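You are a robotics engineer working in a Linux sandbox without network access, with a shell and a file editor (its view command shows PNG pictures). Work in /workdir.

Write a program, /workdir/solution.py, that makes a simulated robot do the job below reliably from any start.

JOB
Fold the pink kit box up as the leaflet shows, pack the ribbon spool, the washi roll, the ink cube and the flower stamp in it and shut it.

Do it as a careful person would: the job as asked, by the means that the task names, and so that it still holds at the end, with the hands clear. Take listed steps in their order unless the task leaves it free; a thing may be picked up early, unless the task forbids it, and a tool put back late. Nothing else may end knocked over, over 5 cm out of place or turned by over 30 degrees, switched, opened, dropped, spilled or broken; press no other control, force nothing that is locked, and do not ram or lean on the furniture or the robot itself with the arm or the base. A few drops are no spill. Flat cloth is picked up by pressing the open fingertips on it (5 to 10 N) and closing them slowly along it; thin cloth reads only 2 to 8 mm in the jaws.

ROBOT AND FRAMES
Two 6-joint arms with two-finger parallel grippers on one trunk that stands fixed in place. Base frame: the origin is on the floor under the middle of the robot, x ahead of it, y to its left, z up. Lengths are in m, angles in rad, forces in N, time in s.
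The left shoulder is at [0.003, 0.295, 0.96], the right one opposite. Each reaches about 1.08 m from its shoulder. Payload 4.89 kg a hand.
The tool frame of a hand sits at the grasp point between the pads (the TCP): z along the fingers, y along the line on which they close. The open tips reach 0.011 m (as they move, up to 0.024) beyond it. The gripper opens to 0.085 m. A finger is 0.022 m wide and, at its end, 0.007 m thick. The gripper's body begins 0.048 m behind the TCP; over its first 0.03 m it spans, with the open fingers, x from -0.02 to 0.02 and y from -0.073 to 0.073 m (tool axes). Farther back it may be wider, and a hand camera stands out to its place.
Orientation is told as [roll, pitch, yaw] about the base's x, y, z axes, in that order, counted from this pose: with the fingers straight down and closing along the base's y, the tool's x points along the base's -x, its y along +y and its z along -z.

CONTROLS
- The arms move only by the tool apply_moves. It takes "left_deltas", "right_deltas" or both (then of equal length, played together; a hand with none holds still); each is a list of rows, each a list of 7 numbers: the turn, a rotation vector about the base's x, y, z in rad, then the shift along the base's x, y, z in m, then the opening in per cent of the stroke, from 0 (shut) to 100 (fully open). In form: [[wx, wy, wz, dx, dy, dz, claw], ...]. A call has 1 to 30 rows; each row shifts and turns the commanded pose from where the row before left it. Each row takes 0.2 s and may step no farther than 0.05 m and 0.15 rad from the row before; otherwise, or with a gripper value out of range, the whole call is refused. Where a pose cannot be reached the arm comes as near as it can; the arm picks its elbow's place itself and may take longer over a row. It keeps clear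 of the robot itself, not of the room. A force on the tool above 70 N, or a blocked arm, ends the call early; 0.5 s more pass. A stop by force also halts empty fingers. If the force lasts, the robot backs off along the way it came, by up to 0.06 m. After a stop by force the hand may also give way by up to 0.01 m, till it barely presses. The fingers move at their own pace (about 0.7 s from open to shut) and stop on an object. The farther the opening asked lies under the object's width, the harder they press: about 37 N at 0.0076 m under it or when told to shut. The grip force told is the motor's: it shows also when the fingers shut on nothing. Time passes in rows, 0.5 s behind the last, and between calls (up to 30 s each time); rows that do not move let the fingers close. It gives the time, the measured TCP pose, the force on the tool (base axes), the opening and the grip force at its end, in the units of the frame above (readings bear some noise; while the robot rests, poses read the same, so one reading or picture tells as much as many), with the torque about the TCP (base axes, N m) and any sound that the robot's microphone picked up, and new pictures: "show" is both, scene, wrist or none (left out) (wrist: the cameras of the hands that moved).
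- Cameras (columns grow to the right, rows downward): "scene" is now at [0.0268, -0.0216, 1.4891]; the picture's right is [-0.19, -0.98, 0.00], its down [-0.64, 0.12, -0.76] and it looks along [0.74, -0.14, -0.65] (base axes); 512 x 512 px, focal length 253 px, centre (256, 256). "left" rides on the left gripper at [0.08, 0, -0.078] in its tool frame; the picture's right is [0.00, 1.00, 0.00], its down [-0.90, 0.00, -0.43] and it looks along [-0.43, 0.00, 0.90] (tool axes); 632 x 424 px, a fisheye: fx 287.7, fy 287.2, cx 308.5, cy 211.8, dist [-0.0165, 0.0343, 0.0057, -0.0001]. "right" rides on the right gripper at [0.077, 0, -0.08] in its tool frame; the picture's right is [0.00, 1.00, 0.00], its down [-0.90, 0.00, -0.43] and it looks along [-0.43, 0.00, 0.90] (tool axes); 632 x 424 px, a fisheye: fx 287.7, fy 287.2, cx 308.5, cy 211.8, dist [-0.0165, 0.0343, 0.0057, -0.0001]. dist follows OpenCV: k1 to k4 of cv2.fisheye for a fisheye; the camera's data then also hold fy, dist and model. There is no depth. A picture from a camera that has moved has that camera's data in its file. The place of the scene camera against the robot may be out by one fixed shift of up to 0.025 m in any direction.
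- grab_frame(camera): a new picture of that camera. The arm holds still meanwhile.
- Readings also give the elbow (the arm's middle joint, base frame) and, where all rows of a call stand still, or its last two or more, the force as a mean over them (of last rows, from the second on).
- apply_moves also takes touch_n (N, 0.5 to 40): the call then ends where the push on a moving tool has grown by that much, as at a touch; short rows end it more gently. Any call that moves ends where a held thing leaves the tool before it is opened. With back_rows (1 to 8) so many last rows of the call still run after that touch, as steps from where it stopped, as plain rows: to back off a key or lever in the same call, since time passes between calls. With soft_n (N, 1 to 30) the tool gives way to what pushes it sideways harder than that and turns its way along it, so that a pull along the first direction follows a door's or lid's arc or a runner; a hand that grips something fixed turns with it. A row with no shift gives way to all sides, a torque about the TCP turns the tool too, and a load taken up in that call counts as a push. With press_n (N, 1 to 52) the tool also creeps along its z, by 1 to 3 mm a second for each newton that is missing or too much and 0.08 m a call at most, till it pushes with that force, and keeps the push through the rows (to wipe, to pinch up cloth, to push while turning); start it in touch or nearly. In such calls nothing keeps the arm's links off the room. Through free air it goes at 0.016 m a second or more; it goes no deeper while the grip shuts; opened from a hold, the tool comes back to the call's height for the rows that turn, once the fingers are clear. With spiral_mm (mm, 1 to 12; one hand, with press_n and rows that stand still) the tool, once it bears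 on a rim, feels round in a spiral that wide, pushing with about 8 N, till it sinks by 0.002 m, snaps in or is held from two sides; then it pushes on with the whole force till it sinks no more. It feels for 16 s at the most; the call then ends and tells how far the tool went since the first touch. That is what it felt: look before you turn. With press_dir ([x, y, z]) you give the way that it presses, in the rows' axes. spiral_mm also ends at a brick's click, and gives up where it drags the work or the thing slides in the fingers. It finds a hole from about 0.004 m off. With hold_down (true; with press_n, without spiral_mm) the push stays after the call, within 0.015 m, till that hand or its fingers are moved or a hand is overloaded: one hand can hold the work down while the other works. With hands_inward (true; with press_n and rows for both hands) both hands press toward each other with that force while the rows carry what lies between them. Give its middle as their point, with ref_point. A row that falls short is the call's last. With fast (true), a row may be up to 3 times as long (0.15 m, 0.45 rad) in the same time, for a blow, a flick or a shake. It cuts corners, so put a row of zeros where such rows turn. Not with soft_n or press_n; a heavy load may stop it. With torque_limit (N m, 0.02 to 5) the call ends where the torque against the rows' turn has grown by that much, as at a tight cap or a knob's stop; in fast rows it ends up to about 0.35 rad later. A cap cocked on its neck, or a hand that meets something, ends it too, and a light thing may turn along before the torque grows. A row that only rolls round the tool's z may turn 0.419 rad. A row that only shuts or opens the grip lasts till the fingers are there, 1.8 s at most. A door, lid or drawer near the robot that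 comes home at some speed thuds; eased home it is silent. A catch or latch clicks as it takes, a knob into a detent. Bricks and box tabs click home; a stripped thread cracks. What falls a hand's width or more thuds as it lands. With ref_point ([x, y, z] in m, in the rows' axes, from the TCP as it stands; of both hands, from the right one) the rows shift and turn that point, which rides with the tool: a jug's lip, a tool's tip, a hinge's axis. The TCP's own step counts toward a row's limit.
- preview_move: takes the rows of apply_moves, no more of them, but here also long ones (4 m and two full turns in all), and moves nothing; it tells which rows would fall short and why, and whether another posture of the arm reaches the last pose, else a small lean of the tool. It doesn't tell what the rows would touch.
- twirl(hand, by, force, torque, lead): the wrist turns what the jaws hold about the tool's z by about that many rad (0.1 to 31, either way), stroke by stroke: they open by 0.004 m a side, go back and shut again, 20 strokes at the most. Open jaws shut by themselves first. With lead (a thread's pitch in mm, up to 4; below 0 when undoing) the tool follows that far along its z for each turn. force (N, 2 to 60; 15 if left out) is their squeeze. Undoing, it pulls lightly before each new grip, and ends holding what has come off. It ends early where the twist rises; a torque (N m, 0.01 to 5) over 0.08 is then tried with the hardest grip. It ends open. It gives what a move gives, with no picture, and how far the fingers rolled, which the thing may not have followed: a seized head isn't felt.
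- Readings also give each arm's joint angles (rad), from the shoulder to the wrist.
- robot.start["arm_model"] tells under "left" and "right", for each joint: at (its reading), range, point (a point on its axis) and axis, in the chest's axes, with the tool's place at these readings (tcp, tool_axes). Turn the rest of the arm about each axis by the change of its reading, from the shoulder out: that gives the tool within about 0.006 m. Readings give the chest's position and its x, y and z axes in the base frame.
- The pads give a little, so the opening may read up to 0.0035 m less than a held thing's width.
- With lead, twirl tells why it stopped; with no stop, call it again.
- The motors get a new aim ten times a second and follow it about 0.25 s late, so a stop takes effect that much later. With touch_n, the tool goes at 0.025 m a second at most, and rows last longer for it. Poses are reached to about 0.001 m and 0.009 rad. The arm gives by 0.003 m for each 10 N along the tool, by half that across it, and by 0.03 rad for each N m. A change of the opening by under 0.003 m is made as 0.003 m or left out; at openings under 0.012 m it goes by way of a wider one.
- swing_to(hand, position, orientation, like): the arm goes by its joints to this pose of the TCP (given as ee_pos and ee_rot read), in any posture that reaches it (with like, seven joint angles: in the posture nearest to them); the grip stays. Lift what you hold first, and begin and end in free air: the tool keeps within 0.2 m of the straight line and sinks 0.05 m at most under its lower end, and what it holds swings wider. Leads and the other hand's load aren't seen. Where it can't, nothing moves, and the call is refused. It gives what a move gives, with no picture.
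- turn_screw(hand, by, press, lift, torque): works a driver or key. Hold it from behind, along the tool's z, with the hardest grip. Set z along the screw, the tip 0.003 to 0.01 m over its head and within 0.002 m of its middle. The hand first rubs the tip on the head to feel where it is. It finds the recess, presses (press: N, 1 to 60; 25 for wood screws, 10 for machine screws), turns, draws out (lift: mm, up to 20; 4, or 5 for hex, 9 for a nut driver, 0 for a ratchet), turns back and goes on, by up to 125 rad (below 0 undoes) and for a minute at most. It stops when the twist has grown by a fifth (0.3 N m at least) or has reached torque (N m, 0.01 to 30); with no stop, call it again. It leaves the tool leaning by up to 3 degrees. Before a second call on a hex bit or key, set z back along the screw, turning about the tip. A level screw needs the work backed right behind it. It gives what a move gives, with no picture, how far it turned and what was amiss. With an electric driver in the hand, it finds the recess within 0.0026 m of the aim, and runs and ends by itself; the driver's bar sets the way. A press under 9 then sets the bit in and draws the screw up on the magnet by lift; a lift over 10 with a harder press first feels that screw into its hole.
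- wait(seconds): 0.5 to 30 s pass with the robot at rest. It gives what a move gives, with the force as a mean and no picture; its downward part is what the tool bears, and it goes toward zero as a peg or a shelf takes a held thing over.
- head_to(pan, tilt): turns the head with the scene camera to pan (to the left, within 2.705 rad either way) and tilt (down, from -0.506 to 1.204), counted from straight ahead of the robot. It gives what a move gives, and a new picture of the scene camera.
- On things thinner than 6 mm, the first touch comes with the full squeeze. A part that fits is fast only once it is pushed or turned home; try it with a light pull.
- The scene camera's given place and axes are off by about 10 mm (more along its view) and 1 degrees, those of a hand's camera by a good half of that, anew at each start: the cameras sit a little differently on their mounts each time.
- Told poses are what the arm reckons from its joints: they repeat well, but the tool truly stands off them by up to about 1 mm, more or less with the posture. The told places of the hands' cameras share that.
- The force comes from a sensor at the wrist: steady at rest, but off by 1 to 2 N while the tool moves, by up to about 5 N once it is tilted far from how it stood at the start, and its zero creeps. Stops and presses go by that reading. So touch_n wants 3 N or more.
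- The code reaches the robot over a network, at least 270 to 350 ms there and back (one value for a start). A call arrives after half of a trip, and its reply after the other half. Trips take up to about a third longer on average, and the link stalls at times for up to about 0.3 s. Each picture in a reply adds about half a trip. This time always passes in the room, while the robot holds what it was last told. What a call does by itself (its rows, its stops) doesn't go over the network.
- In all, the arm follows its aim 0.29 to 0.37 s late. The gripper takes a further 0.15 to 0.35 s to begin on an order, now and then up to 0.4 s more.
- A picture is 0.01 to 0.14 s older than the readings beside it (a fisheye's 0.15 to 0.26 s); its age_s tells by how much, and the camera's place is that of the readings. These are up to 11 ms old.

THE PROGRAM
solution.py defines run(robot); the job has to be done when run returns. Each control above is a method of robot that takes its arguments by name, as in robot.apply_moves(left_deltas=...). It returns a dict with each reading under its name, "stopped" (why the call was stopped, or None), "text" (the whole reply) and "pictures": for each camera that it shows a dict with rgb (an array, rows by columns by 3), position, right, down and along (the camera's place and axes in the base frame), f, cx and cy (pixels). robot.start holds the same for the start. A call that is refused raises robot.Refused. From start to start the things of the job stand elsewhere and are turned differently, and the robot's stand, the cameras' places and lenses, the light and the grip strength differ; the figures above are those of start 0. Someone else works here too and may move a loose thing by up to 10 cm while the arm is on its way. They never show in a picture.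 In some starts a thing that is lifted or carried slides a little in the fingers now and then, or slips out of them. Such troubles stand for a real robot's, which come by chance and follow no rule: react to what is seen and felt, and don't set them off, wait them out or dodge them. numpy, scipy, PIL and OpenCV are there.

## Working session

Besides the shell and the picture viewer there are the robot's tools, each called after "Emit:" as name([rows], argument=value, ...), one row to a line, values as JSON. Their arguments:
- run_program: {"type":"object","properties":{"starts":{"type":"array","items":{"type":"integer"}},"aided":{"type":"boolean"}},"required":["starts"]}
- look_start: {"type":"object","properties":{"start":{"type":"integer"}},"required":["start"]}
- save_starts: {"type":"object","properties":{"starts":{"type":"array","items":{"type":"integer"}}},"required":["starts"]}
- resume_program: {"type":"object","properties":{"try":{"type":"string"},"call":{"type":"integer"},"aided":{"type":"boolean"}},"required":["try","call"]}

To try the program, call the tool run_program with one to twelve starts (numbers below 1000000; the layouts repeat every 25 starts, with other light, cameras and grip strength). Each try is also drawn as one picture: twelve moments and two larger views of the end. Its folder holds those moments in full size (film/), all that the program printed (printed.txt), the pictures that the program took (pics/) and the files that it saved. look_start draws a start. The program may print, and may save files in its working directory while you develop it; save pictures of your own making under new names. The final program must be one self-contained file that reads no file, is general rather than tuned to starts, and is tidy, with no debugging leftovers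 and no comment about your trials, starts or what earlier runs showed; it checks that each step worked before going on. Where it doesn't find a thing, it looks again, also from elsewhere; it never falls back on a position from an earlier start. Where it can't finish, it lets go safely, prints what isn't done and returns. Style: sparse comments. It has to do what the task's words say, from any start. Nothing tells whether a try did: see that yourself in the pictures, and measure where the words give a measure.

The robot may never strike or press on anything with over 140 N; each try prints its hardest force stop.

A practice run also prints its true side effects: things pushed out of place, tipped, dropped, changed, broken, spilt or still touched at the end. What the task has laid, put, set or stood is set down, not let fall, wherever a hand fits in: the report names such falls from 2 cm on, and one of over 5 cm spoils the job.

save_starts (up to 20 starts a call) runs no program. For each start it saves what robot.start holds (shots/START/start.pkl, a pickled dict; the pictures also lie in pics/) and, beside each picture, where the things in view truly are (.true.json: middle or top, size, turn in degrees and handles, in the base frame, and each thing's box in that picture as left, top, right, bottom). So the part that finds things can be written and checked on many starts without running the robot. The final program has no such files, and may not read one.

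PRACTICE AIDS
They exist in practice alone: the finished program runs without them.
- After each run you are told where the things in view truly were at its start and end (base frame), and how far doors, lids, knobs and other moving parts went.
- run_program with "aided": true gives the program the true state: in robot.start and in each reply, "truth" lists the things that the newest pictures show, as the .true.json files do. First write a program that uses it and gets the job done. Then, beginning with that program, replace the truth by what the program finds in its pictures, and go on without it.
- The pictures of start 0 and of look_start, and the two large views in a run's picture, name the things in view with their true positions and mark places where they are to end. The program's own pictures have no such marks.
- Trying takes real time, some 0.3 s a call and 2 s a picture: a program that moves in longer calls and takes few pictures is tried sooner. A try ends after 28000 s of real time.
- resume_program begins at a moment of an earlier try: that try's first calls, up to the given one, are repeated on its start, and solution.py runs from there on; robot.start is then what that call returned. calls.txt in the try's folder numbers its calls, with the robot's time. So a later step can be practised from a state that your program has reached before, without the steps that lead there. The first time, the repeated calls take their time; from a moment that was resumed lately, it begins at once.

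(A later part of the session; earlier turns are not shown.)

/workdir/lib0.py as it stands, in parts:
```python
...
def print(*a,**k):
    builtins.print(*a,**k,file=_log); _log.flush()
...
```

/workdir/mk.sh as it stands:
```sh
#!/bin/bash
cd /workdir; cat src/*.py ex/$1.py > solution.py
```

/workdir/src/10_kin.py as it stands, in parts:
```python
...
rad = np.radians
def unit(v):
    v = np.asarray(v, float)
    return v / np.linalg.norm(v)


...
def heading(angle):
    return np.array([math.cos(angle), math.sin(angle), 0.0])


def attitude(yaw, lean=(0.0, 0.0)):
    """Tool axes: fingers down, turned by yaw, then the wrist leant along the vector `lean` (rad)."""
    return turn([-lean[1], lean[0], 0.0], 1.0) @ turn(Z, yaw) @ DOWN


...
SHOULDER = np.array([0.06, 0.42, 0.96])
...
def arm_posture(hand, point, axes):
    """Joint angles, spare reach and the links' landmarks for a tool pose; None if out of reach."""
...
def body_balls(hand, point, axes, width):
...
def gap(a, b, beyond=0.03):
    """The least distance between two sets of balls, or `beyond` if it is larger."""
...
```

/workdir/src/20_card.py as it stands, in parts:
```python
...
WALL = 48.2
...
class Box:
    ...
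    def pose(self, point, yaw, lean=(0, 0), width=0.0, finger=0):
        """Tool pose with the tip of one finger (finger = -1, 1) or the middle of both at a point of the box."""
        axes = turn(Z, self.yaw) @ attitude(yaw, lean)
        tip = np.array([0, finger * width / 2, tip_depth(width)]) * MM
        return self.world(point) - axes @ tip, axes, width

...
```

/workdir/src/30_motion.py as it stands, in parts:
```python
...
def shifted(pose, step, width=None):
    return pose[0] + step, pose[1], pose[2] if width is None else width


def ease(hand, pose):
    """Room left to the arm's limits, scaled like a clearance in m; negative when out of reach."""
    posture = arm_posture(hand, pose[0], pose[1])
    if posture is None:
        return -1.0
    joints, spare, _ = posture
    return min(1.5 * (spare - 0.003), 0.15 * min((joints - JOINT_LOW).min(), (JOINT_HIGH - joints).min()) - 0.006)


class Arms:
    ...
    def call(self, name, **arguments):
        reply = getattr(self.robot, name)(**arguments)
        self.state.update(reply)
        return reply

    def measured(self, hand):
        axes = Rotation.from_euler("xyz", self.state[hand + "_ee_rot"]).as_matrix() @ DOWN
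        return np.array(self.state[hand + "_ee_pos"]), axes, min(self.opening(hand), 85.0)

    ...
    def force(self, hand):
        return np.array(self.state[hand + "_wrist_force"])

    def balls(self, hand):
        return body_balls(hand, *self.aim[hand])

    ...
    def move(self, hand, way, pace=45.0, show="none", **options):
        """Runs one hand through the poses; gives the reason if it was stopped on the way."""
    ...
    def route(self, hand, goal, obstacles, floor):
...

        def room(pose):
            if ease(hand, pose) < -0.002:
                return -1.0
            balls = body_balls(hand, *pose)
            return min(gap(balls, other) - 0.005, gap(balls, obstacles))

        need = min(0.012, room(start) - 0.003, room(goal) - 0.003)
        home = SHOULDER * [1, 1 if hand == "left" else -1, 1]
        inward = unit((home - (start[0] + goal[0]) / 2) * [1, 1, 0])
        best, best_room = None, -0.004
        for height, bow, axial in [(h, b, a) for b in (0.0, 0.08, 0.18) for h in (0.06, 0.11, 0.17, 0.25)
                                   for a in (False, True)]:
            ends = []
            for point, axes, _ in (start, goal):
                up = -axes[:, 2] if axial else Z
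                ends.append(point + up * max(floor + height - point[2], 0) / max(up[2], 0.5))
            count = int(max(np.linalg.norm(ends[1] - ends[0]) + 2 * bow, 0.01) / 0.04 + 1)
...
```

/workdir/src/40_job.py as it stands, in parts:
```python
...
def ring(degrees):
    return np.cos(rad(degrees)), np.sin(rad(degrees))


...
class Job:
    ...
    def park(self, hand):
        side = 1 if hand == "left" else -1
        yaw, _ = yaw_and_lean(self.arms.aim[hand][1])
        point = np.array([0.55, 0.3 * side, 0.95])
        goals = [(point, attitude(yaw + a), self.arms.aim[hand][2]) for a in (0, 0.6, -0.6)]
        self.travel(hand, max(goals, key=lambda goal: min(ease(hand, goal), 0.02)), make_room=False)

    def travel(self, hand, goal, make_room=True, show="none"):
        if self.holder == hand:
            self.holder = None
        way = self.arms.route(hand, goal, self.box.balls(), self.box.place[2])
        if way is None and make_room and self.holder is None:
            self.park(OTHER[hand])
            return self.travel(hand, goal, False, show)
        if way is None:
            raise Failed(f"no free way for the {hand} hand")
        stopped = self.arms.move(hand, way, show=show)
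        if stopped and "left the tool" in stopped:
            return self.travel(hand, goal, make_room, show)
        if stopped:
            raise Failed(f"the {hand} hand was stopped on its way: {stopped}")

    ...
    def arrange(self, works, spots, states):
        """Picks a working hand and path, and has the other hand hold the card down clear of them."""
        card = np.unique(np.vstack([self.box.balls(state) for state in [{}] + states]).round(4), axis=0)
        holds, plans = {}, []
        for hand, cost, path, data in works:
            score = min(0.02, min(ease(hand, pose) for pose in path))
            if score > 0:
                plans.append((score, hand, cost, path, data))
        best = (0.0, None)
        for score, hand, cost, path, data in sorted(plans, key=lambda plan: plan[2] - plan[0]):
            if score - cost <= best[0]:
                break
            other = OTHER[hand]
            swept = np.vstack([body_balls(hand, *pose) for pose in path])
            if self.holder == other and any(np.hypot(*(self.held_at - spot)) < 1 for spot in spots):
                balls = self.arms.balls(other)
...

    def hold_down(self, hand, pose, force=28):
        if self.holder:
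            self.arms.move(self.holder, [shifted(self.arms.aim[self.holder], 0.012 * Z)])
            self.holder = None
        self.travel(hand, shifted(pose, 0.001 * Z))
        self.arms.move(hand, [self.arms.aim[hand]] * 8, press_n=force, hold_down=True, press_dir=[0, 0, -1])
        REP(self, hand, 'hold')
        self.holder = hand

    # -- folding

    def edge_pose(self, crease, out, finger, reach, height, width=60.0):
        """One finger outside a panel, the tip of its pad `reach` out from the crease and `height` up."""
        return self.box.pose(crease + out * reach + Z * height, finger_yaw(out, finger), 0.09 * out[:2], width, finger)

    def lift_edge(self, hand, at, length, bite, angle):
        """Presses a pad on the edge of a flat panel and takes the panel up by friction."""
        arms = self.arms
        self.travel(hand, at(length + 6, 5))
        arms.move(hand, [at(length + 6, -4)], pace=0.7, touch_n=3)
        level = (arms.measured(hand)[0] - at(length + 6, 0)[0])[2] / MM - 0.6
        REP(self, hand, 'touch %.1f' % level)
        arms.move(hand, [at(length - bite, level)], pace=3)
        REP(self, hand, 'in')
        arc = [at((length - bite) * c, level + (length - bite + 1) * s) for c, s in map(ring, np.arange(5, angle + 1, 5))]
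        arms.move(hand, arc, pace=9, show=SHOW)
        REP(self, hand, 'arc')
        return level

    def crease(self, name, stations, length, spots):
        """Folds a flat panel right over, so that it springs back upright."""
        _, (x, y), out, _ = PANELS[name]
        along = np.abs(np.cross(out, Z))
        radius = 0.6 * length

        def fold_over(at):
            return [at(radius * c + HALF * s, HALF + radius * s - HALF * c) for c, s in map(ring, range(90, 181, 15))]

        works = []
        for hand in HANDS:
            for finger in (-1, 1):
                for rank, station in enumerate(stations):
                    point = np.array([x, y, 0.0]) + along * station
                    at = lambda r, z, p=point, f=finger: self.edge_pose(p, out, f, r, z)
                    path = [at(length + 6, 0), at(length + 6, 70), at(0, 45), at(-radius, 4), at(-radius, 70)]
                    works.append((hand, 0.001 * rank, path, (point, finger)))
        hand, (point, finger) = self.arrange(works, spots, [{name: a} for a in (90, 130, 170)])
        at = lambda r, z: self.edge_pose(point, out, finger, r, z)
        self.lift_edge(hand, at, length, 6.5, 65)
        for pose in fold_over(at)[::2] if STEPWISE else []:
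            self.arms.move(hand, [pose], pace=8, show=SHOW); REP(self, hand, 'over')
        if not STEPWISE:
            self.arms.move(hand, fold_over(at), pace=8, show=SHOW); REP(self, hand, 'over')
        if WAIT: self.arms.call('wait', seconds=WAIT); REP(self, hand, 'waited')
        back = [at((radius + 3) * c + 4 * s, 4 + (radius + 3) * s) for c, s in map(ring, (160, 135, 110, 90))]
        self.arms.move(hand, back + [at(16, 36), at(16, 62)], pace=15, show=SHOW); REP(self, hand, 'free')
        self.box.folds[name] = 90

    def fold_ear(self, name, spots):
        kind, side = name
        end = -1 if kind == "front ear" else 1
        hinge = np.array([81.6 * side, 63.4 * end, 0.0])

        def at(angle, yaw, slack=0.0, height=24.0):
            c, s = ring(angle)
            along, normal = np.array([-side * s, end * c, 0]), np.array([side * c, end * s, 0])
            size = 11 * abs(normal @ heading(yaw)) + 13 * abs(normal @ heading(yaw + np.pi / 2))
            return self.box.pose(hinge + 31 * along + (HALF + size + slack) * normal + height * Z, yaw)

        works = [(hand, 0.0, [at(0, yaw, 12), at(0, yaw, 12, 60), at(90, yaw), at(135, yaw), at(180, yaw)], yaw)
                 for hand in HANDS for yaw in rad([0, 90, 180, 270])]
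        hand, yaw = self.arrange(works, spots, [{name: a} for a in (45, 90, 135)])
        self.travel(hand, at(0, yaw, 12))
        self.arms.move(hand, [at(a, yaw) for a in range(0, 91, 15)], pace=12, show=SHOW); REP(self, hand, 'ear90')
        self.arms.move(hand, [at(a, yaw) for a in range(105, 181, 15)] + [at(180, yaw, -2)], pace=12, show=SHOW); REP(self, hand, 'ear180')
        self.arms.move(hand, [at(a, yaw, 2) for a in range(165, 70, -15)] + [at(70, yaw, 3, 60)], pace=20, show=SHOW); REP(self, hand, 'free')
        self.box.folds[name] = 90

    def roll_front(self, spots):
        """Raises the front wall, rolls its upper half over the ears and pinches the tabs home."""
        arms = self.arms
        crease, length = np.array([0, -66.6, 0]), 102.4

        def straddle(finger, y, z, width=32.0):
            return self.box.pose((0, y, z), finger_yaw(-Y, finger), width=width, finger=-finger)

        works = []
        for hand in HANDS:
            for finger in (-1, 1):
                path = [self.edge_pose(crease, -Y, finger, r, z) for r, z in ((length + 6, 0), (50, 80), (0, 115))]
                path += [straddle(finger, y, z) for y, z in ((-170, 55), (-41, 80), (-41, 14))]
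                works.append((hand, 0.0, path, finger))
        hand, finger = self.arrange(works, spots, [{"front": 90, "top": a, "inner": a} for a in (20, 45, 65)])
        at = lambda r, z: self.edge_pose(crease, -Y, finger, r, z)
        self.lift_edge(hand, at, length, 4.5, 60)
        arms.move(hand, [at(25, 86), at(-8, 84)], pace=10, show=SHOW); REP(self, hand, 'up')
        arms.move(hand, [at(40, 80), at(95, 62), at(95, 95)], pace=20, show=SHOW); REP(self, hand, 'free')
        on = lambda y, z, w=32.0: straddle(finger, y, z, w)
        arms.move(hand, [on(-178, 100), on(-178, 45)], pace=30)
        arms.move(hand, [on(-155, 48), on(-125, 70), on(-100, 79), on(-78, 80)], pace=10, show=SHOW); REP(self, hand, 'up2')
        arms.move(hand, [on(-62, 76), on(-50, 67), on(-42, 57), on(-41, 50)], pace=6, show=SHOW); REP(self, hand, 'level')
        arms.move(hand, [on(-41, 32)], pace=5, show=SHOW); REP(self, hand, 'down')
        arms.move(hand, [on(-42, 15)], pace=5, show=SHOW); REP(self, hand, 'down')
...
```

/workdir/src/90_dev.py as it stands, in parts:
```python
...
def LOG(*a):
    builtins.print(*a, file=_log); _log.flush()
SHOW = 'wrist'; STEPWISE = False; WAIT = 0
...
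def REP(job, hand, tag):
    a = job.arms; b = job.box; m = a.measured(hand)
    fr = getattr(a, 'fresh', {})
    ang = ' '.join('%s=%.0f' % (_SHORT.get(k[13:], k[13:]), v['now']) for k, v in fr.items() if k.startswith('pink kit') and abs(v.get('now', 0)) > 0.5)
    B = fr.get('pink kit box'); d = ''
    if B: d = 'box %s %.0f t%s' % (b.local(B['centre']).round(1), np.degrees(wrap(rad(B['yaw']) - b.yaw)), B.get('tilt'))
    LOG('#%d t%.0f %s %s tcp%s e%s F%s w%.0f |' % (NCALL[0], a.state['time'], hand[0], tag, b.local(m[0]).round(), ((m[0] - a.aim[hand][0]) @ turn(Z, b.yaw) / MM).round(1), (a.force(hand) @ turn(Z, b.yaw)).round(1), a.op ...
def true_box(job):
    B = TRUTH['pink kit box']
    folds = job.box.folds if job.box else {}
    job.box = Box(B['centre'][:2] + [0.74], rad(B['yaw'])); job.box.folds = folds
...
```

```bash
cd /workdir; for n in 12 9; do head -48 runs/012_start$n/log.txt | cut -c1-170; echo; done
```

```text
plan right (array([-81.6, -30. ,   0. ]), 1) 0.0104 (array([ 6., 56., 31.]), np.float64(0.21), array([0.34, 0.43]))
#2 t8 l hold tcp[ 6. 57. 28.] e[0. 0. 0.] F[-8.3 -0.8 27.8] w0 |  
   STOP stopped in row 11 (right hand): the force on the tool changed by as much as was asked; the
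#4 t16 r touch -0.6 tcp[-107.  -30.   22.] e[0. 0. 0.] F[-0.7  0.8  2. ] w60 |  
#5 t18 r in tcp[-98. -30.  22.] e[-2.8  0.2  0.6] F[-6.8 -1.   1.9] w61 |  
#6 t22 r arc tcp[-71. -29.  59.] e[-0.4  0.8 -0.5] F[-0.2  0.4 -0.8] w60 | Ls=5 box [ 3.1 -0.6  1. ] 1 t0
#7 t24 r over tcp[-55. -30.  52.] e[-0.4  0.1  0. ] F[-0.2  0.5  0.3] w60 | Ls=5 box [ 3.1 -0.6  1. ] 1 t0
#8 t26 r over tcp[-40. -30.  48.] e[ 0.   0.4 -0.4] F[-0.3  0.4  0.1] w60 | Ls=5 box [ 3.1 -0.6  1. ] 1 t0
#9 t27 r over tcp[-29. -30.  38.] e[-0.  -0.  -0.4] F[-0.2  0.5  0.5] w60 | Ls=5 box [ 3.1 -0.6  1. ] 1 t0
#10 t29 r over tcp[-24. -30.  25.] e[0.4 0.5 0.4] F[-0.   0.1  1.4] w60 | Ls=5 box [ 3.1 -0.6  1. ] 1 t0
#11 t32 r free tcp[-70. -30.  84.] e[-0.3  0.   0.2] F[-0.   0.3 -0.8] w60 | Ls=5 box [ 3.1 -0.6  1. ] 1 t0
plan right (array([ 81.6, -30. ,   0. ]), -1) 0.0094 (array([-6., 56., 31.]), np.float64(-1.19), array([-0.21,  0.51]))
#14 t42 l hold tcp[-6. 55. 29.] e[0. 0. 0.] F[-6.5 -0.5 27. ] w0 |  
   STOP stopped in row 13 (right hand): the force on the tool changed by as much as was asked; the
#16 t48 r touch -0.8 tcp[108. -29.  21.] e[0. 0. 0.] F[-0.8 -0.2  1.4] w60 |  
#17 t50 r in tcp[100. -32.  23.] e[ 4.6 -2.2  1.7] F[15.8 -1.5  0.2] w62 |  
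#18 t54 r arc tcp[ 74. -32.  63.] e[ 3.3 -2.1  3.8] F[ 7.4 -5.2  5.6] w62 | Rs=62 Ls=5 box [0. 0. 1.] -1 t0
#19 t58 r over tcp[ 29. -30.  35.] e[ 4.8  0.4 10.5] F[11.5  0.3 17.7] w64 | Rs=150 Rfe=-37 Rbe=-37 Ls=5 box [0. 0. 1.] -1 t0
#20 t79 r waited tcp[ 27. -30.  31.] e[2.4 0.1 6.5] F[ 6.7 -0.2 12.5] w63 |  
#21 t82 r free tcp[ 69. -30.  83.] e[-0.4 -0.3 -0.4] F[ 0.1  0.2 -0.8] w60 | Rs=96 Rfe=-43 Rbe=-43 Ls=5 box [0. 0. 1.] -1 t0
plan right 1.5707963267948966 0.02 None
#23 t88 r ear90 tcp[-51. -76.  48.] e[-0.4 -0.2 -0.4] F[ 0.  -0.3 -0.5] w0 | Rs=96 Ls=5 Rbe=-43 box [0. 0. 1.] -1 t0
#24 t91 r ear180 tcp[-70. -32.  48.] e[-0.6 -0.  -0.2] F[ 0.6 -0.  -0.6] w0 | Ls=5 Rs=96 Rbe=-43 box [0. 0. 1.] -1 t0
#25 t94 r free tcp[-60. -92.  84.] e[-0.7 -0.1 -0.7] F[ 0.1 -0.1 -0.9] w0 | Rs=96 Rbe=-43 Ls=5 box [1.  0.1 1. ] -1 t0
plan right 0.0 0.02 None
#27 t102 r ear90 tcp[ 53. -80.  57.] e[ 2.1 -2.4  8.8] F[ 3.1 -8.1 16.5] w0 | Rfe=-4 Rbe=-42 Rs=139 in=1 Ls=5 box [1.  0.1 1. ] -1 t0
#28 t104 r ear180 tcp[ 70. -32.  48.] e[-1.3  0.2  0.3] F[ 0.6 -0.4  0.7] w0 | Rs=138 Rfe=-22 Rbe=-43 Ls=5 in=1 box [1.  0.1 1. ] -1 t0
#29 t107 r free tcp[ 59. -93.  84.] e[-0.8  0.  -0.1] F[ 0.2  0.1 -0.4] w0 | Rfe=-13 Rs=96 Rbe=-43 Ls=5 in=1 box [ 1.1 -0.9  1. ] -1 t0
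plan right 1.5707963267948966 0.012 (array([ -6., 161.,  31.]), np.float64(-1.19), array([-0.21,  0.51]))
   STOP stopped in row 5 (left hand): the force on the tool passed its limit at 70 N (the readings
Traceback (most recent call last):
  File "solution.py", line 579, in run
    try: experiment(job)
         ~~~~~~~~~~^^^^^
  File "solution.py", line 593, in experiment
    for s in (-1,1): job.fold_ear((k,s),spots)
                     ~~~~~~~~~~~~^^^^^^^^^^^^^
  File "solution.py", line 502, in fold_ear
    hand, yaw = self.arrange(works, spots, [{name: a} for a in (45, 90, 135)])
                ~~~~~~~~~~~~^^^^^^^^^^^^^^^^^^^^^^^^^^^^^^^^^^^^^^^^^^^^^^^^^^
  File "solution.py", line 426, in arrange
    self.hold_down(OTHER[hand], hold)
    ~~~~~~~~~~~~~~^^^^^^^^^^^^^^^^^^^
  File "solution.py", line 435, in hold_down
    self.travel(hand, shifted(pose, 0.001 * Z))
    ~~~~~~~~~~~^^^^^^^^^^^^^^^^^^^^^^^^^^^^^^^^
  File "solution.py", line 375, in travel
    raise Failed(f"the {hand} hand was stopped on its way: {stopped}")

plan right (array([-81.6, -30. ,   0. ]), 1) 0.0104 (array([ 6., 56., 31.]), np.float64(0.07), array([0.4 , 0.38]))
#2 t8 l hold tcp[ 7. 56. 27.] e[0. 0. 0.] F[-10.3   0.5  28.7] w0 |  
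   STOP stopped in row 10 (right hand): the force on the tool changed by as much as was asked; the
#4 t16 r touch -0.4 tcp[-108.  -30.   22.] e[0. 0. 0.] F[-0.3  0.   2.1] w60 |  
#5 t18 r in tcp[-98. -31.  21.] e[-2.4 -0.9  0.2] F[-8.  -2.   1.4] w62 |  
#6 t21 r arc tcp[-71. -30.  60.] e[ 0.3  0.  -0.2] F[-0.8  0.3 -0.2] w60 |  box [ 3.2 -0.1  1. ] 1 t0
#7 t23 r over tcp[-55. -30.  52.] e[-0.   0.   0.2] F[-0.9  0.1 -0.4] w60 |  box [ 3.2 -0.1  1. ] 1 t0
#8 t25 r over tcp[-40. -30.  49.] e[-0.  -0.3 -0.2] F[-0.7  0.2  0. ] w60 |  box [ 3.2 -0.1  1. ] 1 t0
#9 t26 r over tcp[-29. -30.  39.] e[-0.2 -0.2  0.5] F[-0.7 -0.   0. ] w60 |  box [ 3.2 -0.1  1. ] 1 t0
#10 t28 r over tcp[-25. -30.  25.] e[-0.6  0.4  0.5] F[-1.1 -0.1  0.6] w60 |  box [ 3.2 -0.1  1. ] 1 t0
#11 t30 r free tcp[-70. -30.  84.] e[-0.2 -0.2 -0.2] F[-0.5 -0.2 -0.9] w60 |  box [ 3.2 -0.1  1. ] 1 t0
plan right (array([ 81.6, -30. ,   0. ]), -1) 0.0094 (array([-6., 56., 31.]), np.float64(-1.33), array([-0.13,  0.53]))
#14 t42 l hold tcp[-5. 57. 28.] e[0. 0. 0.] F[-3.4  0.9 27.8] w0 |  
   STOP stopped in row 12 (right hand): the force on the tool changed by as much as was asked; the
#16 t47 r touch -0.6 tcp[107. -30.  22.] e[0. 0. 0.] F[0.1 0.1 2.1] w60 |  
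#17 t49 r in tcp[100. -32.  23.] e[ 5.3 -1.7  1.7] F[13.8 -2.2  0.4] w62 |  
#18 t53 r arc tcp[ 75. -32.  63.] e[ 3.9 -2.3  3.6] F[ 8.1 -4.1  6.9] w62 | Rs=61 box [0. 0. 1.] 0 t0
#19 t56 r over tcp[ 32. -30.  36.] e[ 7.6 -0.2 11.3] F[14.5 -0.6 19.5] w65 | Rs=145 Rfe=-21 Rbe=-21 box [0. 0. 1.] 0 t0
#20 t58 r free tcp[ 69. -30.  83.] e[ 0.  -0.3 -0.3] F[0.1 0.  0. ] w60 | Rs=76 Rfe=-15 Rbe=-15 box [0. 0. 1.] 0 t0
plan right 1.5707963267948966 0.02 None
#22 t66 r ear90 tcp[-51. -76.  48.] e[-0.5 -0.4  0.3] F[ 0.1 -0.3  0. ] w0 | Rbe=-15 Rs=76 box [ 1.2 -0.7  1. ] 0 t0
#23 t68 r ear180 tcp[-70. -33.  48.] e[-0.9 -0.6 -0. ] F[-0.   0.1  0.1] w0 | Rbe=-15 Rs=76 box [ 1.2 -0.7  1. ] 0 t0
#24 t71 r free tcp[-59. -93.  84.] e[-0.1 -1.   0.2] F[-0.2 -0.1 -0.4] w0 | Rbe=-15 Rs=76 box [ 1.2 -0.7  1. ] 0 t0
plan right 0.0 0.02 None
#26 t78 r ear90 tcp[ 55. -81.  57.] e[ 4.1 -3.3  9.2] F[ 3.7 -8.4 17.9] w0 | Rfe=-3 Rbe=-13 Rs=139 in=1 box [ 2.2 -0.4  1. ] 0 t0
#27 t81 r ear180 tcp[ 71. -33.  49.] e[ 0.3 -0.4  0.7] F[ 0.4 -0.1  2.6] w0 | Rs=137 Rfe=-12 Rbe=-16 in=1 box [1.9 0.6 1. ] 0 t0
#28 t84 r free tcp[ 60. -94.  84.] e[ 0.1 -0.5 -0.6] F[-0.2  0.   0.1] w0 | Rfe=-8 Rbe=-16 Rs=82 in=1 lid=-1 box [ 0.3 -1.   1. ] -1 t0
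plan right 1.5707963267948966 0.012 (array([ -6., 161.,  31.]), np.float64(-1.33), array([-0.13,  0.53]))
#31 t92 l hold tcp[ -6. 161.  28.] e[0. 0. 0.] F[-3.7 -4.8 28.7] w0 |  
#33 t99 r ear90 tcp[-50.  75.  48.] e[ 0.5 -0.7 -0.4] F[ 0.   0.3 -0.1] w0 | Rbe=-16 Rs=81 box [1.  0.3 2. ] -1 t0
#34 t101 r ear180 tcp[-69.  32.  48.] e[ 0.4 -0.8 -0. ] F[ 0.2  0.6 -0.1] w0 | Rbe=-16 box [1.  0.3 2. ] -1 t0
#35 t104 r free tcp[-59.  91.  84.] e[-0.1 -1.1  0.1] F[ 0.5  0.2 -0.5] w0 | Rbe=-16 Rs=81 box [1.  0.3 2. ] -1 t0
plan right 0.0 0.02 None
#37 t112 r ear90 tcp[54. 81. 57.] e[3.1 3.1 8.6] F[ 4.9  6.4 14.6] w0 | Rbe=-7 bk=5 Rs=139 Lbe=4 Rfe=-9 box [1.  0.3 7. ] -1 t5
#38 t115 r ear180 tcp[72. 32. 48.] e[ 0.8 -0.3  0.1] F[ 0.5 -0.3  2.1] w0 | Rs=135 Rbe=-13 Lbe=2 Rfe=-12 box [-0.4 -2.2  1. ] -2 t0
#39 t118 r free tcp[60. 93. 84.] e[ 0.3 -0.2 -0.2] F[-0.1  0.2  0. ] w0 | Rbe=-11 bk=2 Rs=82 Lbe=3 Rfe=-12 box [-5.1 -0.4  3. ] -3 t2
plan right -1 0.0028 (array([-0., 38., 31.]), np.float64(-1.85), array([0.15, 0.53]))
   TXT left hand out of reach, approached as far as the arm can: row 6 (row 6: the arm would meet the other arm; short by 0.003 m and 0.017 rad)
   STOP stopped in row 7 (left hand): the force on the tool passed its limit at 70 N (the readings
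#42 t124 l hold tcp[-2. 49. 29.] e[0. 0. 0.] F[-0.3 -0.9  0.8] w0 |  
   STOP stopped in row 5 (right hand): the force on the tool changed by as much as was asked; the 
#44 t130 r touch 0.7 tcp[   8. -155.   23.] e[0. 0. 0.] F[ 0.  -0.1  0.9] w60 |  
#45 t132 r in tcp[   1. -136.   22.] e[ 0.9  0.1 -0.5] F[ 0.3 -0.7  0.9] w60 |  
#46 t136 r arc tcp[  0. -87. 108.] e[ 0.   0.2 -0. ] F[ 0.  -0.1  0.2] w60 | bk=1 Rs=82 Rbe=-11 Rfe=-12 Lbe=3 lid=-1 box [-8.5  8.   1. ] -4 t0
#47 t138 r up tcp[  0. -30. 105.] e[ 0.5  0.1 -0.5] F[ 0.2 -0.2  0.1] w60 | bk=1 Rs=82 Rbe=-11 Lbe=3 Rfe=-12 lid=-1 box [-8.5  8.   1. ] -4 t0
#48 t141 r free tcp[   0. -134.  117.] e[ 0.2 -0.4  0.2] F[0.1 0.1 0.1] w60 | bk=1 Rs=82 Rbe=-11 Lbe=3 Rfe=-12 lid=-1 box [-8.5  8.   1. ] -4 t0
#50 t147 r up2 tcp[  1. -94. 104.] e[0.6 0.2 0.2] F[-0.3 -0.1 -0.1] w32 | bk=1 Rs=82 Rbe=-11 Rfe=-12 Lbe=3 lid=-1 box [-8.5  8.   2. ] -4 t0
#51 t150 r level tcp[  0. -57.  74.] e[ 0.2 -0.3  0.4] F[-0.2  0.1  0.3] w32 | bk=1 Rs=82 Rfe=-12 Rbe=-11 Lbe=3 lid=-1 box [-8.5  8.   1. ] -4 t0
```

```bash
cd /workdir; ls runs/012_start12/pics | grep png | tr '\n' ' '; tail -4 runs/012_start12/calls.txt; python3 -c "
import cv2,numpy as np,glob
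fs=sorted(glob.glob('runs/012_start12/pics/*right.png'))
print(len(fs))
ims=[cv2.imread(fs[i]) for i in (7,8,9,13)]
cv2.imwrite('v.png',np.vstack([np.hstack(ims[:2]),np.hstack(ims[2:])]))
"
```

```text
000_left.png 000_right.png 000_scene.png 009_right.png 010_right.png 012_right.png 013_right.png 014_right.png 015_right.png 026_right.png 027_right.png 031_right.png 034_right.png 035_right.png 037_right.png 040_right.png 041_right.png 042_right.png 28 104.3 s apply_moves
29 107.4 s apply_moves
30 110.7 s apply_moves
31 112.9 s apply_moves
16
```

View /workdir/v.png

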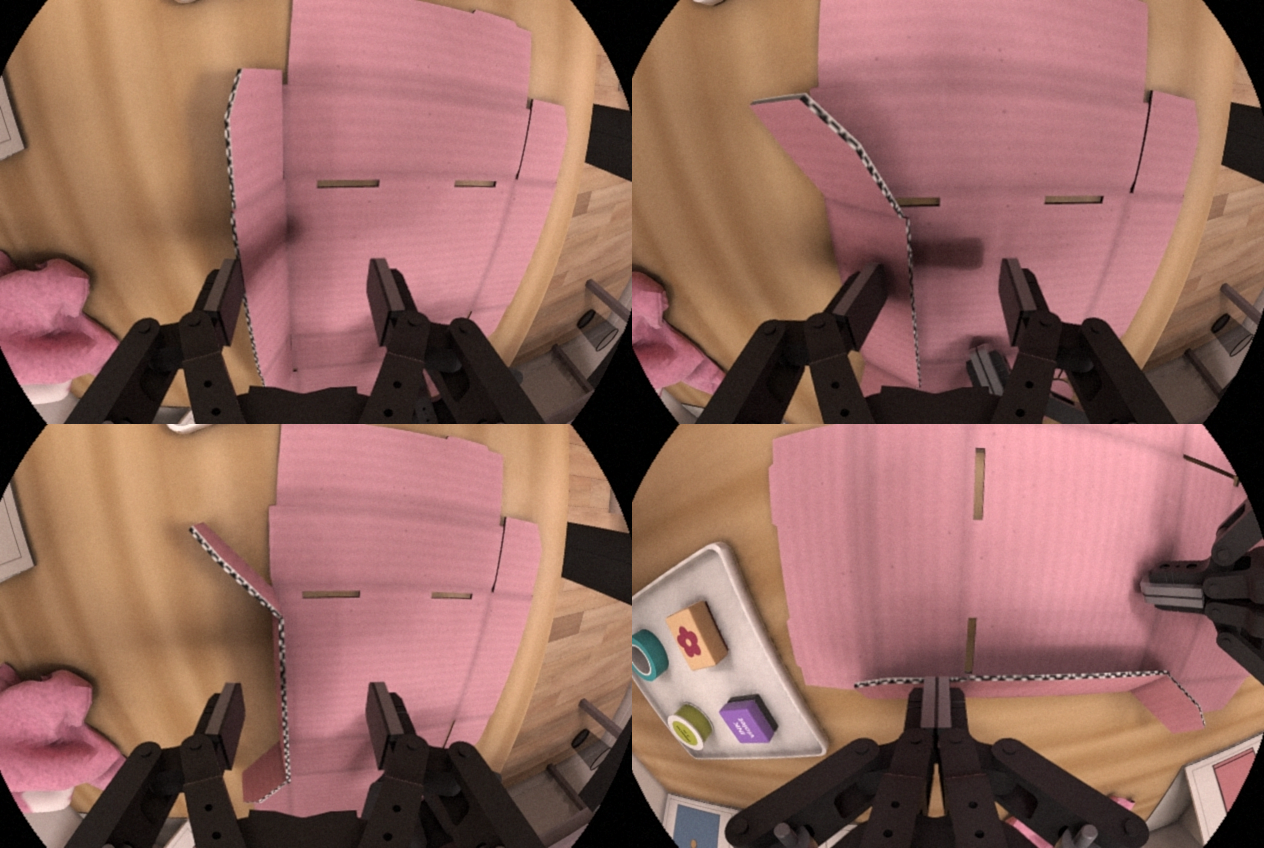

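```bash
cd /workdir; python3 - <<'EOF'
p='src/40_job.py'; s=open(p).read()
a=s.index('    def hold_down('); b=s.index('    # -- folding')
s=s[:a]+'''    def press_way(self, hand):
        """Down and a little towards the arm, whose give would otherwise drive the tips outward."""
        return unit(-Z - 0.2 * unit((self.arms.aim[hand][0] - shoulder(hand)) * [1, 1, 0]))

    def hold_down(self, hand, pose, force=28):
        self.release()
        self.travel(hand, shifted(pose, 0.004 * Z))
        self.arms.move(hand, [self.arms.aim[hand]] * 8, press_n=force, hold_down=True,
                       press_dir=self.press_way(hand).tolist())
        REP(self, hand, 'hold')
        self.holder = hand

    def release(self):
        hand, self.holder = self.holder, None
        if hand:
            self.arms.move(hand, [shifted(self.arms.aim[hand], -0.028 * self.press_way(hand))], pace=14)
            REP(self, hand, 'release')
            self.arms.aim[hand] = self.arms.measured(hand)[:2] + (0.0,)

'''+s[b:]
s=s.replace('''        if self.holder == hand:
            self.holder = None
''','''        if self.holder == hand:
            self.release()
''')
s=s.replace('''        arms.move(hand, [at(length - bite, level)], pace=3)
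        REP(self, hand, 'in')
        arc = [at((length - bite) * c, level + (length - bite + 1) * s) for c, s in map(ring, np.arange(5, angle + 1, 5))]
''','''        out = unit(at(1, 0)[0] - at(0, 0)[0])
        free, reach, push = arms.force(hand) @ out, length, 0.0
        for _ in range(5):
            reach -= min(5.0, (force - push) / 2.2)
            arms.move(hand, [at(reach, level)], pace=3)
            push = arms.force(hand) @ out - free
            REP(self, hand, 'in')
            if push > force - 1.5:
                break
        radius = length - force / 2.2
        arc = [at(reach + radius * (c - 1), level + (radius + 1) * s) for c, s in map(ring, np.arange(5, angle + 1, 5))]
''').replace("def lift_edge(self, hand, at, length, bite, angle)","def lift_edge(self, hand, at, length, force, angle)")
s=s.replace("self.lift_edge(hand, at, length, 6.5, 65)","self.lift_edge(hand, at, length, 12, 65)").replace("self.lift_edge(hand, at, length, 4.5, 60)","self.lift_edge(hand, at, length, 8, 60)")
s=s.replace("def crease(self, name, stations, length, spots):","def crease(self, name, stations, length, spots, peak, dwell):")
s=s.replace("map(ring, range(90, 181, 15))","map(ring, np.linspace(90, peak, 5))")
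s=s.replace("if WAIT: self.arms.call('wait', seconds=WAIT); REP(self, hand, 'waited')","for t in dwell: self.arms.call('wait', seconds=t); REP(self, hand, 'waited')")
s=s.replace("map(ring, (160, 135, 110, 90))","map(ring, np.linspace(peak - 10, 80, 4))").replace("[at(16, 36), at(16, 62)]","[at(22, 36), at(22, 62)]")
a=s.index('    def fold_ear('); b=s.index('    def roll_front(')
s=s[:a]+'''    def fold_ear(self, name, spots, peak=152, dwell=8):
        """Takes an ear between the jaws as in a fork and turns it round its crease."""
        kind, side = name
        end = -1 if kind == "front ear" else 1
        hinge = np.array([81.6 * side, 63.4 * end, 0.0])

        def at(angle, yaw, width=6.0, height=24.0, outward=0.0):
            c, s = ring(angle)
            point = hinge + [side * (outward - 38 * s), end * 38 * c, height]
            return self.box.pose(point, yaw + side * end * rad(angle), width=width)

        works = [(hand, 0.0, [at(0, yaw, 44, 24, 6), at(0, yaw, 44, 65, 6)] + [at(a, yaw) for a in np.linspace(0, peak, 8)], yaw)
                 for hand in HANDS for yaw in rad([90, 270])]
        hand, yaw = self.arrange(works, spots, [{name: a} for a in (45, 90, 135)])
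        arms = self.arms
        self.travel(hand, at(0, yaw, 44, 65, 6))
        arms.move(hand, [at(0, yaw, 44, 24, 6)] + [at(0, yaw)] * 5, pace=25, show=SHOW); REP(self, hand, 'fork')
        arms.move(hand, [at(a, yaw) for a in range(7, 92, 7)], show=SHOW); REP(self, hand, 'ear90')
        arms.move(hand, [at(a, yaw) for a in np.linspace(97, peak, 9)], show=SHOW); REP(self, hand, 'peak')
        if dwell: arms.call("wait", seconds=dwell)
        arms.move(hand, [at(a, yaw) for a in np.linspace(peak, 90, 10)] + [at(88, yaw, 22)] * 3 + [at(88, yaw, 22, 75)], pace=25, show=SHOW); REP(self, hand, 'free')
        self.box.folds[name] = 85

'''+s[b:]
s=s.replace('''            score = min(0.02, min(ease(hand, pose) for pose in path))
            if score > 0:
''','''            score = min(0.02, min(ease(hand, pose) for pose in path))
            if score > 0 and np.abs(np.diff([arm_posture(hand, *pose[:2])[0][5] for pose in path])).max() < np.pi:
''')
open(p,'w').write(s)
p='src/30_motion.py'; s=open(p).read()
s=s.replace('''        home = SHOULDER * [1, 1 if hand == "left" else -1, 1]
        inward = unit((home - (start[0]''','''        inward = unit((shoulder(hand) - (start[0]''')
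s=s.replace('''def ease(''','''def shoulder(hand):
    return SHOULDER * [1, 1 if hand == "left" else -1, 1]


def ease(''')
open(p,'w').write(s)
EOF
cat > ex/f1.py <<'EOF'
def probe(job):
    rng=np.random.default_rng(1); a=job.arms; out=[]
    job.park('right')
    for k in range(6):
        lean=rng.uniform(0,0.8)*heading(rng.uniform(0.8,2.4))[:2]
        job.travel('left',(np.array([0.62,0.0,0.92]),attitude(rng.uniform(-2,2),lean),0.0))
        n=0
        while n<25:
            R=attitude(rng.uniform(-2.5,2.5),rng.uniform(0,0.4)*heading(rng.uniform(-2.4,-0.8))[:2])
            d=heading(rng.uniform(-2.6,-0.6)); p1=a.aim['left'][0]+[0,0,rng.uniform(-0.04,0.1)]; p0=p1+0.3*d
            if min(ease('right',(p,R)) for p in (p0,p1))<0.01 or gap(body_balls('right',p0,R,85),a.balls('left'))<0.03: continue
            n+=1
            rows=a.rows('right',[(p0,R,85.0)],400)
            if len(rows)>20: n-=1; continue
            rows+=[[0,0,0,*(p1-p0).tolist(),100]]
            t=a.robot.preview_move(right_deltas=rows)['text']
            m=re.search(r'row %d: the arm would meet the other arm; short by ([\d.]+) m and ([\d.]+)'%len(rows),t)
            if m:
                p=p1+d*float(m.group(1)); A=body_balls('right',p,R,85); B=a.balls('left')
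                D=cdist(A[:,:3],B[:,:3])-A[:,3:]-B[:,3]; i,j=np.unravel_index(D.argmin(),D.shape)
                out.append((round(D.min()*1000),int(i),int(j),m.group(2)))
            else: LOG(t[:200])
    LOG(sorted(out))
def experiment(job):
    true_box(job)
    if START==16: return probe(job)
    base=[(0,45),(0,-45),(0,0)]
    job.crease(("side",-1),(0,-30,30),WALL,base,145,{12:[15],9:[30,30],37:[]}[START])
    job.crease(("side",1),(0,-30,30),WALL,base,152,{12:[15],9:[30],37:[5]}[START])
    spots=[(0,95),(0,150),(0,200),(0,-95),(0,-140)]
    for k in ("front ear","back ear"):
        for s in (-1,1): job.fold_ear((k,s),spots,dwell={12:8,9:15,37:0}[START])
    job.roll_front([(0,45),(0,25),(-35,30),(35,30)])
EOF
./mk.sh f1; time python3 fake.py 12 9; grep -v '^#' /tmp/fake_start{12,9}/log.txt | grep -v 'STOP touch' | cut -c18-
```

```text
/log.txt:plan right (array([-81.6, -30. ,   0. ]), 1) 0.0104 (array([ 6., 56., 31.]), np.float64(0.21), array([0.34, 0.43]))
/log.txt:plan right (array([ 81.6, -30. ,   0. ]), -1) 0.0094 (array([-6., 56., 31.]), np.float64(-1.19), array([-0.21,  0.51]))
/log.txt:plan right 4.71238898038469 0.012 (array([ -6., 106.,  31.]), np.float64(-1.19), array([-0.21,  0.51]))
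/log.txt:plan right 1.5707963267948966 0.02 None
/log.txt:plan right 1.5707963267948966 0.012 (array([ -6., 211.,  31.]), np.float64(-1.19), array([-0.21,  0.51]))
/log.txt:plan left 4.71238898038469 0.0117 (array([   7., -140.,   31.]), np.float64(-0.14), array([ 0.3 , -0.04]))
/log.txt:plan right -1 0.0038 (array([-6., 36., 31.]), np.float64(-0.49), array([-0.21,  0.51]))
log.txt:plan right (array([-81.6, -30. ,   0. ]), 1) 0.0104 (array([ 6., 56., 31.]), np.float64(0.07), array([0.4 , 0.38]))
log.txt:plan right (array([ 81.6, -30. ,   0. ]), -1) 0.0094 (array([-6., 56., 31.]), np.float64(-1.33), array([-0.13,  0.53]))
log.txt:plan right 4.71238898038469 0.012 (array([ -6., 106.,  31.]), np.float64(-1.33), array([-0.13,  0.53]))
log.txt:plan right 1.5707963267948966 0.02 None
log.txt:plan right 1.5707963267948966 0.012 (array([ -6., 211.,  31.]), np.float64(-1.33), array([-0.13,  0.53]))
log.txt:plan right 4.71238898038469 0.02 None
log.txt:plan right -1 0.0037 (array([-6., 36., 31.]), np.float64(-0.63), array([-0.13,  0.53]))
real	0m19.261s
user	0m18.455s
sys	0m0.458s
```

Emit:
run_program(starts=[12,9,16], aided=true)

```text
start 12: the program ran to its end; ended at 274 s after 74 calls; force stops 0; side effects: kit box is still touched; picture: runs/013_start12/film.png
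truly, at the start (base frame, m): pink kit box middle [0.76, -0.028, 0.741], turned -8.0 degrees; ribbon spool middle [0.84, -0.351, 0.754], turned -171.0 degrees; pink kit box inside top [0.76, -0.027, 0.743], turned -8.0 degrees; washi roll middle [0.764, -0.359, 0.752], turned -171.0 degrees; ink cube middle [0.83, -0.266, 0.754], turned -176.0 degrees; flower stamp middle [0.757, -0.274, 0.754], turned -176.0 degrees; pink kit box left back ear middle [0.668, 0.075, 0.741], turned to 0.0 degrees (shut 90.0, open 0.0); pink kit box left lid wing middle [0.69, 0.162, 0.741], turned to 0.0 degrees (shut 90.0, open 0.0); pink kit box left side middle [0.655, -0.014, 0.741], turned to -0.0 degrees (shut 90.0, open 0.0); pink kit box back wall middle [0.772, 0.062, 0.741], turned to -0.0 degrees (shut 90.0, open 0.0); pink kit box lid middle [0.784, 0.146, 0.741], turned to -0.0 degrees (shut 90.0, open 0.0); pink kit box left front ear middle [0.643, -0.106, 0.741], turned to -0.0 degrees (shut 90.0, open 0.0); pink kit box lid flap middle [0.795, 0.226, 0.741], turned to 0.0 degrees (shut 90.0, open 0.0); pink kit box inner wall middle [0.74, -0.172, 0.741], turned to 0.0 degrees (shut 90.0, open 0.0); pink kit box wall top middle [0.744, -0.146, 0.741], turned to -0.0 degrees (shut 90.0, open 0.0); goods tray middle [0.797, -0.312, 0.746], turned -174.0 degrees
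truly, at the end (base frame, m): pink kit box middle [0.759, -0.025, 0.741], turned -8.0 degrees; ribbon spool middle [0.84, -0.351, 0.754], turned -171.0 degrees; pink kit box inside top [0.759, -0.023, 0.743], turned -8.0 degrees; washi roll middle [0.764, -0.359, 0.752], turned -171.0 degrees; ink cube middle [0.83, -0.266, 0.754], turned -176.0 degrees; flower stamp middle [0.757, -0.274, 0.754], turned -176.0 degrees; pink kit box left back ear middle [0.71, 0.047, 0.769], turned to 86.8 degrees (shut 90.0, open 0.0); pink kit box back wall middle [0.772, 0.065, 0.741], turned to 0.2 degrees (shut 90.0, open 0.0); pink kit box right back ear middle [0.826, 0.03, 0.769], turned to 88.3 degrees (shut 90.0, open 0.0); pink kit box left side middle [0.675, -0.013, 0.765], turned to 81.8 degrees (shut 90.0, open 0.0); pink kit box right front ear middle [0.805, -0.097, 0.769], turned to 87.0 degrees (shut 90.0, open 0.0); pink kit box left front ear middle [0.694, -0.081, 0.769], turned to 87.4 degrees (shut 90.0, open 0.0); pink kit box right side middle [0.843, -0.037, 0.765], turned to 81.8 degrees (shut 90.0, open 0.0); pink kit box front wall middle [0.746, -0.115, 0.742], turned to 0.9 degrees (shut 90.0, open 0.0); pink kit box wall top middle [0.742, -0.142, 0.742], turned to -0.7 degrees (shut 90.0, open 0.0); pink kit box inner wall middle [0.738, -0.169, 0.742], turned to -0.4 degrees (shut 90.0, open 0.0)
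truly, parts that move: pink kit box left back ear turns from 90 (shut) to 0 (open) degrees: 0 at the start, -4.7 to 146.3 on the way, 86.8 at the end; pink kit box left lid wing turns from 90 (shut) to 0 (open) degrees: 0 at the start, 0 to 0.2 on the way, 0.2 at the end; pink kit box left side turns from 90 (shut) to 0 (open) degrees: -0 at the start, -0 to 136.8 on the way, 81.8 at the end; pink kit box back wall turns from 90 (shut) to 0 (open) degrees: -0 at the start, -0.4 to 0.5 on the way, 0.2 at the end; pink kit box lid turns from 90 (shut) to 0 (open) degrees: -0 at the start, -0.2 to 0.8 on the way, -0.1 at the end; pink kit box left front ear turns from 90 (shut) to 0 (open) degrees: -0 at the start, -4.8 to 147.7 on the way, 87.4 at the end; pink kit box lid flap turns from 90 (shut) to 0 (open) degrees: 0 at the start, 0 to 0.2 on the way, 0.2 at the end; pink kit box inner wall turns from 90 (shut) to 0 (open) degrees: 0 at the start, -0.4 to 0.9 on the way, -0.4 at the end

start 9: the program ran to its end; ended at 353 s after 74 calls; force stops 0; side effects: kit box is still touched; picture: runs/013_start9/film.png
truly, at the start (base frame, m): pink kit box middle [0.721, -0.096, 0.741], turned -16.0 degrees; ribbon spool middle [0.916, -0.493, 0.754], turned 177.0 degrees; pink kit box inside top [0.721, -0.095, 0.743], turned -16.0 degrees; washi roll middle [0.841, -0.486, 0.752], turned 177.0 degrees; ink cube middle [0.925, -0.407, 0.754], turned 172.0 degrees; flower stamp middle [0.851, -0.4, 0.754], turned 172.0 degrees; pink kit box left back ear middle [0.643, 0.019, 0.741], turned to 0.0 degrees (shut 90.0, open 0.0); pink kit box left side middle [0.619, -0.068, 0.741], turned to -0.0 degrees (shut 90.0, open 0.0); pink kit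 box left lid wing middle [0.677, 0.102, 0.741], turned to 0.0 degrees (shut 90.0, open 0.0); pink kit box back wall middle [0.745, -0.009, 0.741], turned to -0.0 degrees (shut 90.0, open 0.0); pink kit box left front ear middle [0.594, -0.157, 0.741], turned to -0.0 degrees (shut 90.0, open 0.0); pink kit box lid middle [0.768, 0.074, 0.741], turned to -0.0 degrees (shut 90.0, open 0.0); pink kit box lid flap middle [0.79, 0.152, 0.741], turned to 0.0 degrees (shut 90.0, open 0.0); pink kit box inner wall middle [0.682, -0.236, 0.741], turned to 0.0 degrees (shut 90.0, open 0.0); pink kit box front wall middle [0.697, -0.184, 0.741], turned to -0.0 degrees (shut 90.0, open 0.0); pink kit box wall top middle [0.689, -0.21, 0.741], turned to -0.0 degrees (shut 90.0, open 0.0)
truly, at the end (base frame, m): pink kit box middle [0.721, -0.093, 0.741], turned -15.0 degrees; ribbon spool middle [0.916, -0.493, 0.754], turned 177.0 degrees; pink kit box inside top [0.722, -0.091, 0.743], turned -15.0 degrees; washi roll middle [0.841, -0.486, 0.752], turned 177.0 degrees; ink cube middle [0.925, -0.407, 0.754], turned 172.0 degrees; flower stamp middle [0.851, -0.4, 0.754], turned 172.0 degrees; pink kit box left back ear middle [0.682, -0.016, 0.769], turned to 88.4 degrees (shut 90.0, open 0.0); pink kit box back wall middle [0.745, -0.005, 0.741], turned to 0.2 degrees (shut 90.0, open 0.0); pink kit box right back ear middle [0.795, -0.047, 0.769], turned to 89.0 degrees (shut 90.0, open 0.0); pink kit box left side middle [0.639, -0.07, 0.765], turned to 81.4 degrees (shut 90.0, open 0.0); pink kit box left front ear middle [0.65, -0.141, 0.77], turned to 86.2 degrees (shut 90.0, open 0.0); pink kit box right front ear middle [0.758, -0.17, 0.77], turned to 86.8 degrees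 (shut 90.0, open 0.0); pink kit box right side middle [0.803, -0.115, 0.765], turned to 81.2 degrees (shut 90.0, open 0.0); pink kit box front wall middle [0.697, -0.18, 0.742], turned to 0.5 degrees (shut 90.0, open 0.0); pink kit box wall top middle [0.69, -0.207, 0.742], turned to 0.3 degrees (shut 90.0, open 0.0); pink kit box inner wall middle [0.683, -0.233, 0.743], turned to 0.5 degrees (shut 90.0, open 0.0)
truly, parts that move: pink kit box left back ear turns from 90 (shut) to 0 (open) degrees: 0 at the start, -3.5 to 148 on the way, 88.4 at the end; pink kit box left side turns from 90 (shut) to 0 (open) degrees: -0 at the start, -0 to 136.2 on the way, 81.4 at the end; pink kit box left lid wing turns from 90 (shut) to 0 (open) degrees: 0 at the start, 0 to 0.2 on the way, 0.2 at the end; pink kit box back wall turns from 90 (shut) to 0 (open) degrees: -0 at the start, -0.1 to 0.3 on the way, 0.2 at the end; pink kit box left front ear turns from 90 (shut) to 0 (open) degrees: -0 at the start, -3.5 to 147.7 on the way, 86.2 at the end; pink kit box lid turns from 90 (shut) to 0 (open) degrees: -0 at the start, -0.1 to 0.8 on the way, -0 at the end; pink kit box lid flap turns from 90 (shut) to 0 (open) degrees: 0 at the start, 0 to 0.2 on the way, 0.2 at the end; pink kit box inner wall turns from 90 (shut) to 0 (open) degrees: 0 at the start, 0 to 0.5 on the way, 0.5 at the end

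start 16: the program ran to its end; ended at 70 s after 157 calls; force stops 0; side effects: none; picture: runs/013_start16/film.png
truly, at the start (base frame, m): pink kit box middle [0.744, -0.14, 0.741], turned -11.0 degrees; ribbon spool middle [0.822, -0.528, 0.754], turned -139.0 degrees; pink kit box inside top [0.744, -0.138, 0.743], turned -11.0 degrees; washi roll middle [0.763, -0.575, 0.752], turned -139.0 degrees; ink cube middle [0.769, -0.461, 0.754], turned -144.0 degrees; flower stamp middle [0.711, -0.507, 0.754], turned -144.0 degrees; pink kit box left back ear middle [0.658, -0.031, 0.741], turned to 0.0 degrees (shut 90.0, open 0.0); pink kit box left lid wing middle [0.686, 0.055, 0.741], turned to 0.0 degrees (shut 90.0, open 0.0); pink kit box left side middle [0.64, -0.119, 0.741], turned to -0.0 degrees (shut 90.0, open 0.0); pink kit box back wall middle [0.762, -0.051, 0.741], turned to -0.0 degrees (shut 90.0, open 0.0); pink kit box lid middle [0.779, 0.033, 0.741], turned to -0.0 degrees (shut 90.0, open 0.0); pink kit box lid flap middle [0.795, 0.112, 0.741], turned to 0.0 degrees (shut 90.0, open 0.0); pink kit box left front ear middle [0.622, -0.21, 0.741], turned to -0.0 degrees (shut 90.0, open 0.0); pink kit box right lid wing middle [0.872, 0.017, 0.741], turned to 0.0 degrees (shut 90.0, open 0.0); pink kit box right back ear middle [0.865, -0.072, 0.741], turned to 0.0 degrees (shut 90.0, open 0.0); pink kit box front wall middle [0.726, -0.229, 0.741], turned to -0.0 degrees (shut 90.0, open 0.0)
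truly, at the end (base frame, m): pink kit box middle [0.744, -0.14, 0.741], turned -11.0 degrees; ribbon spool middle [0.822, -0.528, 0.754], turned -139.0 degrees; pink kit box inside top [0.744, -0.138, 0.743], turned -11.0 degrees; washi roll middle [0.763, -0.575, 0.752], turned -139.0 degrees; ink cube middle [0.769, -0.461, 0.754], turned -144.0 degrees; flower stamp middle [0.711, -0.507, 0.754], turned -144.0 degrees; pink kit box left back ear middle [0.658, -0.031, 0.741], turned to 0.0 degrees (shut 90.0, open 0.0); pink kit box left lid wing middle [0.686, 0.055, 0.741], turned to 0.0 degrees (shut 90.0, open 0.0); pink kit box left side middle [0.64, -0.119, 0.741], turned to -0.0 degrees (shut 90.0, open 0.0); pink kit box back wall middle [0.762, -0.051, 0.741], turned to -0.0 degrees (shut 90.0, open 0.0); pink kit box left front ear middle [0.622, -0.21, 0.741], turned to -0.0 degrees (shut 90.0, open 0.0); pink kit box lid middle [0.779, 0.033, 0.741], turned to -0.0 degrees (shut 90.0, open 0.0); pink kit box inner wall middle [0.715, -0.282, 0.741], turned to 0.0 degrees (shut 90.0, open 0.0); pink kit box wall top middle [0.72, -0.256, 0.741], turned to -0.0 degrees (shut 90.0, open 0.0); pink kit box lid flap middle [0.795, 0.112, 0.741], turned to 0.0 degrees (shut 90.0, open 0.0); pink kit box front wall middle [0.726, -0.229, 0.741], turned to -0.0 degrees (shut 90.0, open 0.0)
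truly, parts that move: pink kit box left back ear turns from 90 (shut) to 0 (open) degrees: 0 at the start, 0 to 0 on the way, 0 at the end; pink kit box left lid wing turns from 90 (shut) to 0 (open) degrees: 0 at the start, 0 to 0 on the way, 0 at the end; pink kit box left side turns from 90 (shut) to 0 (open) degrees: -0 at the start, -0 to -0 on the way, -0 at the end; pink kit box back wall turns from 90 (shut) to 0 (open) degrees: -0 at the start, -0 to -0 on the way, -0 at the end; pink kit box lid turns from 90 (shut) to 0 (open) degrees: -0 at the start, -0 to -0 on the way, -0 at the end; pink kit box lid flap turns from 90 (shut) to 0 (open) degrees: 0 at the start, 0 to 0 on the way, 0 at the end; pink kit box left front ear turns from 90 (shut) to 0 (open) degrees: -0 at the start, -0 to -0 on the way, -0 at the end; pink kit box right lid wing turns from 90 (shut) to 0 (open) degrees: 0 at the start, 0 to 0 on the way, 0 at the end
```

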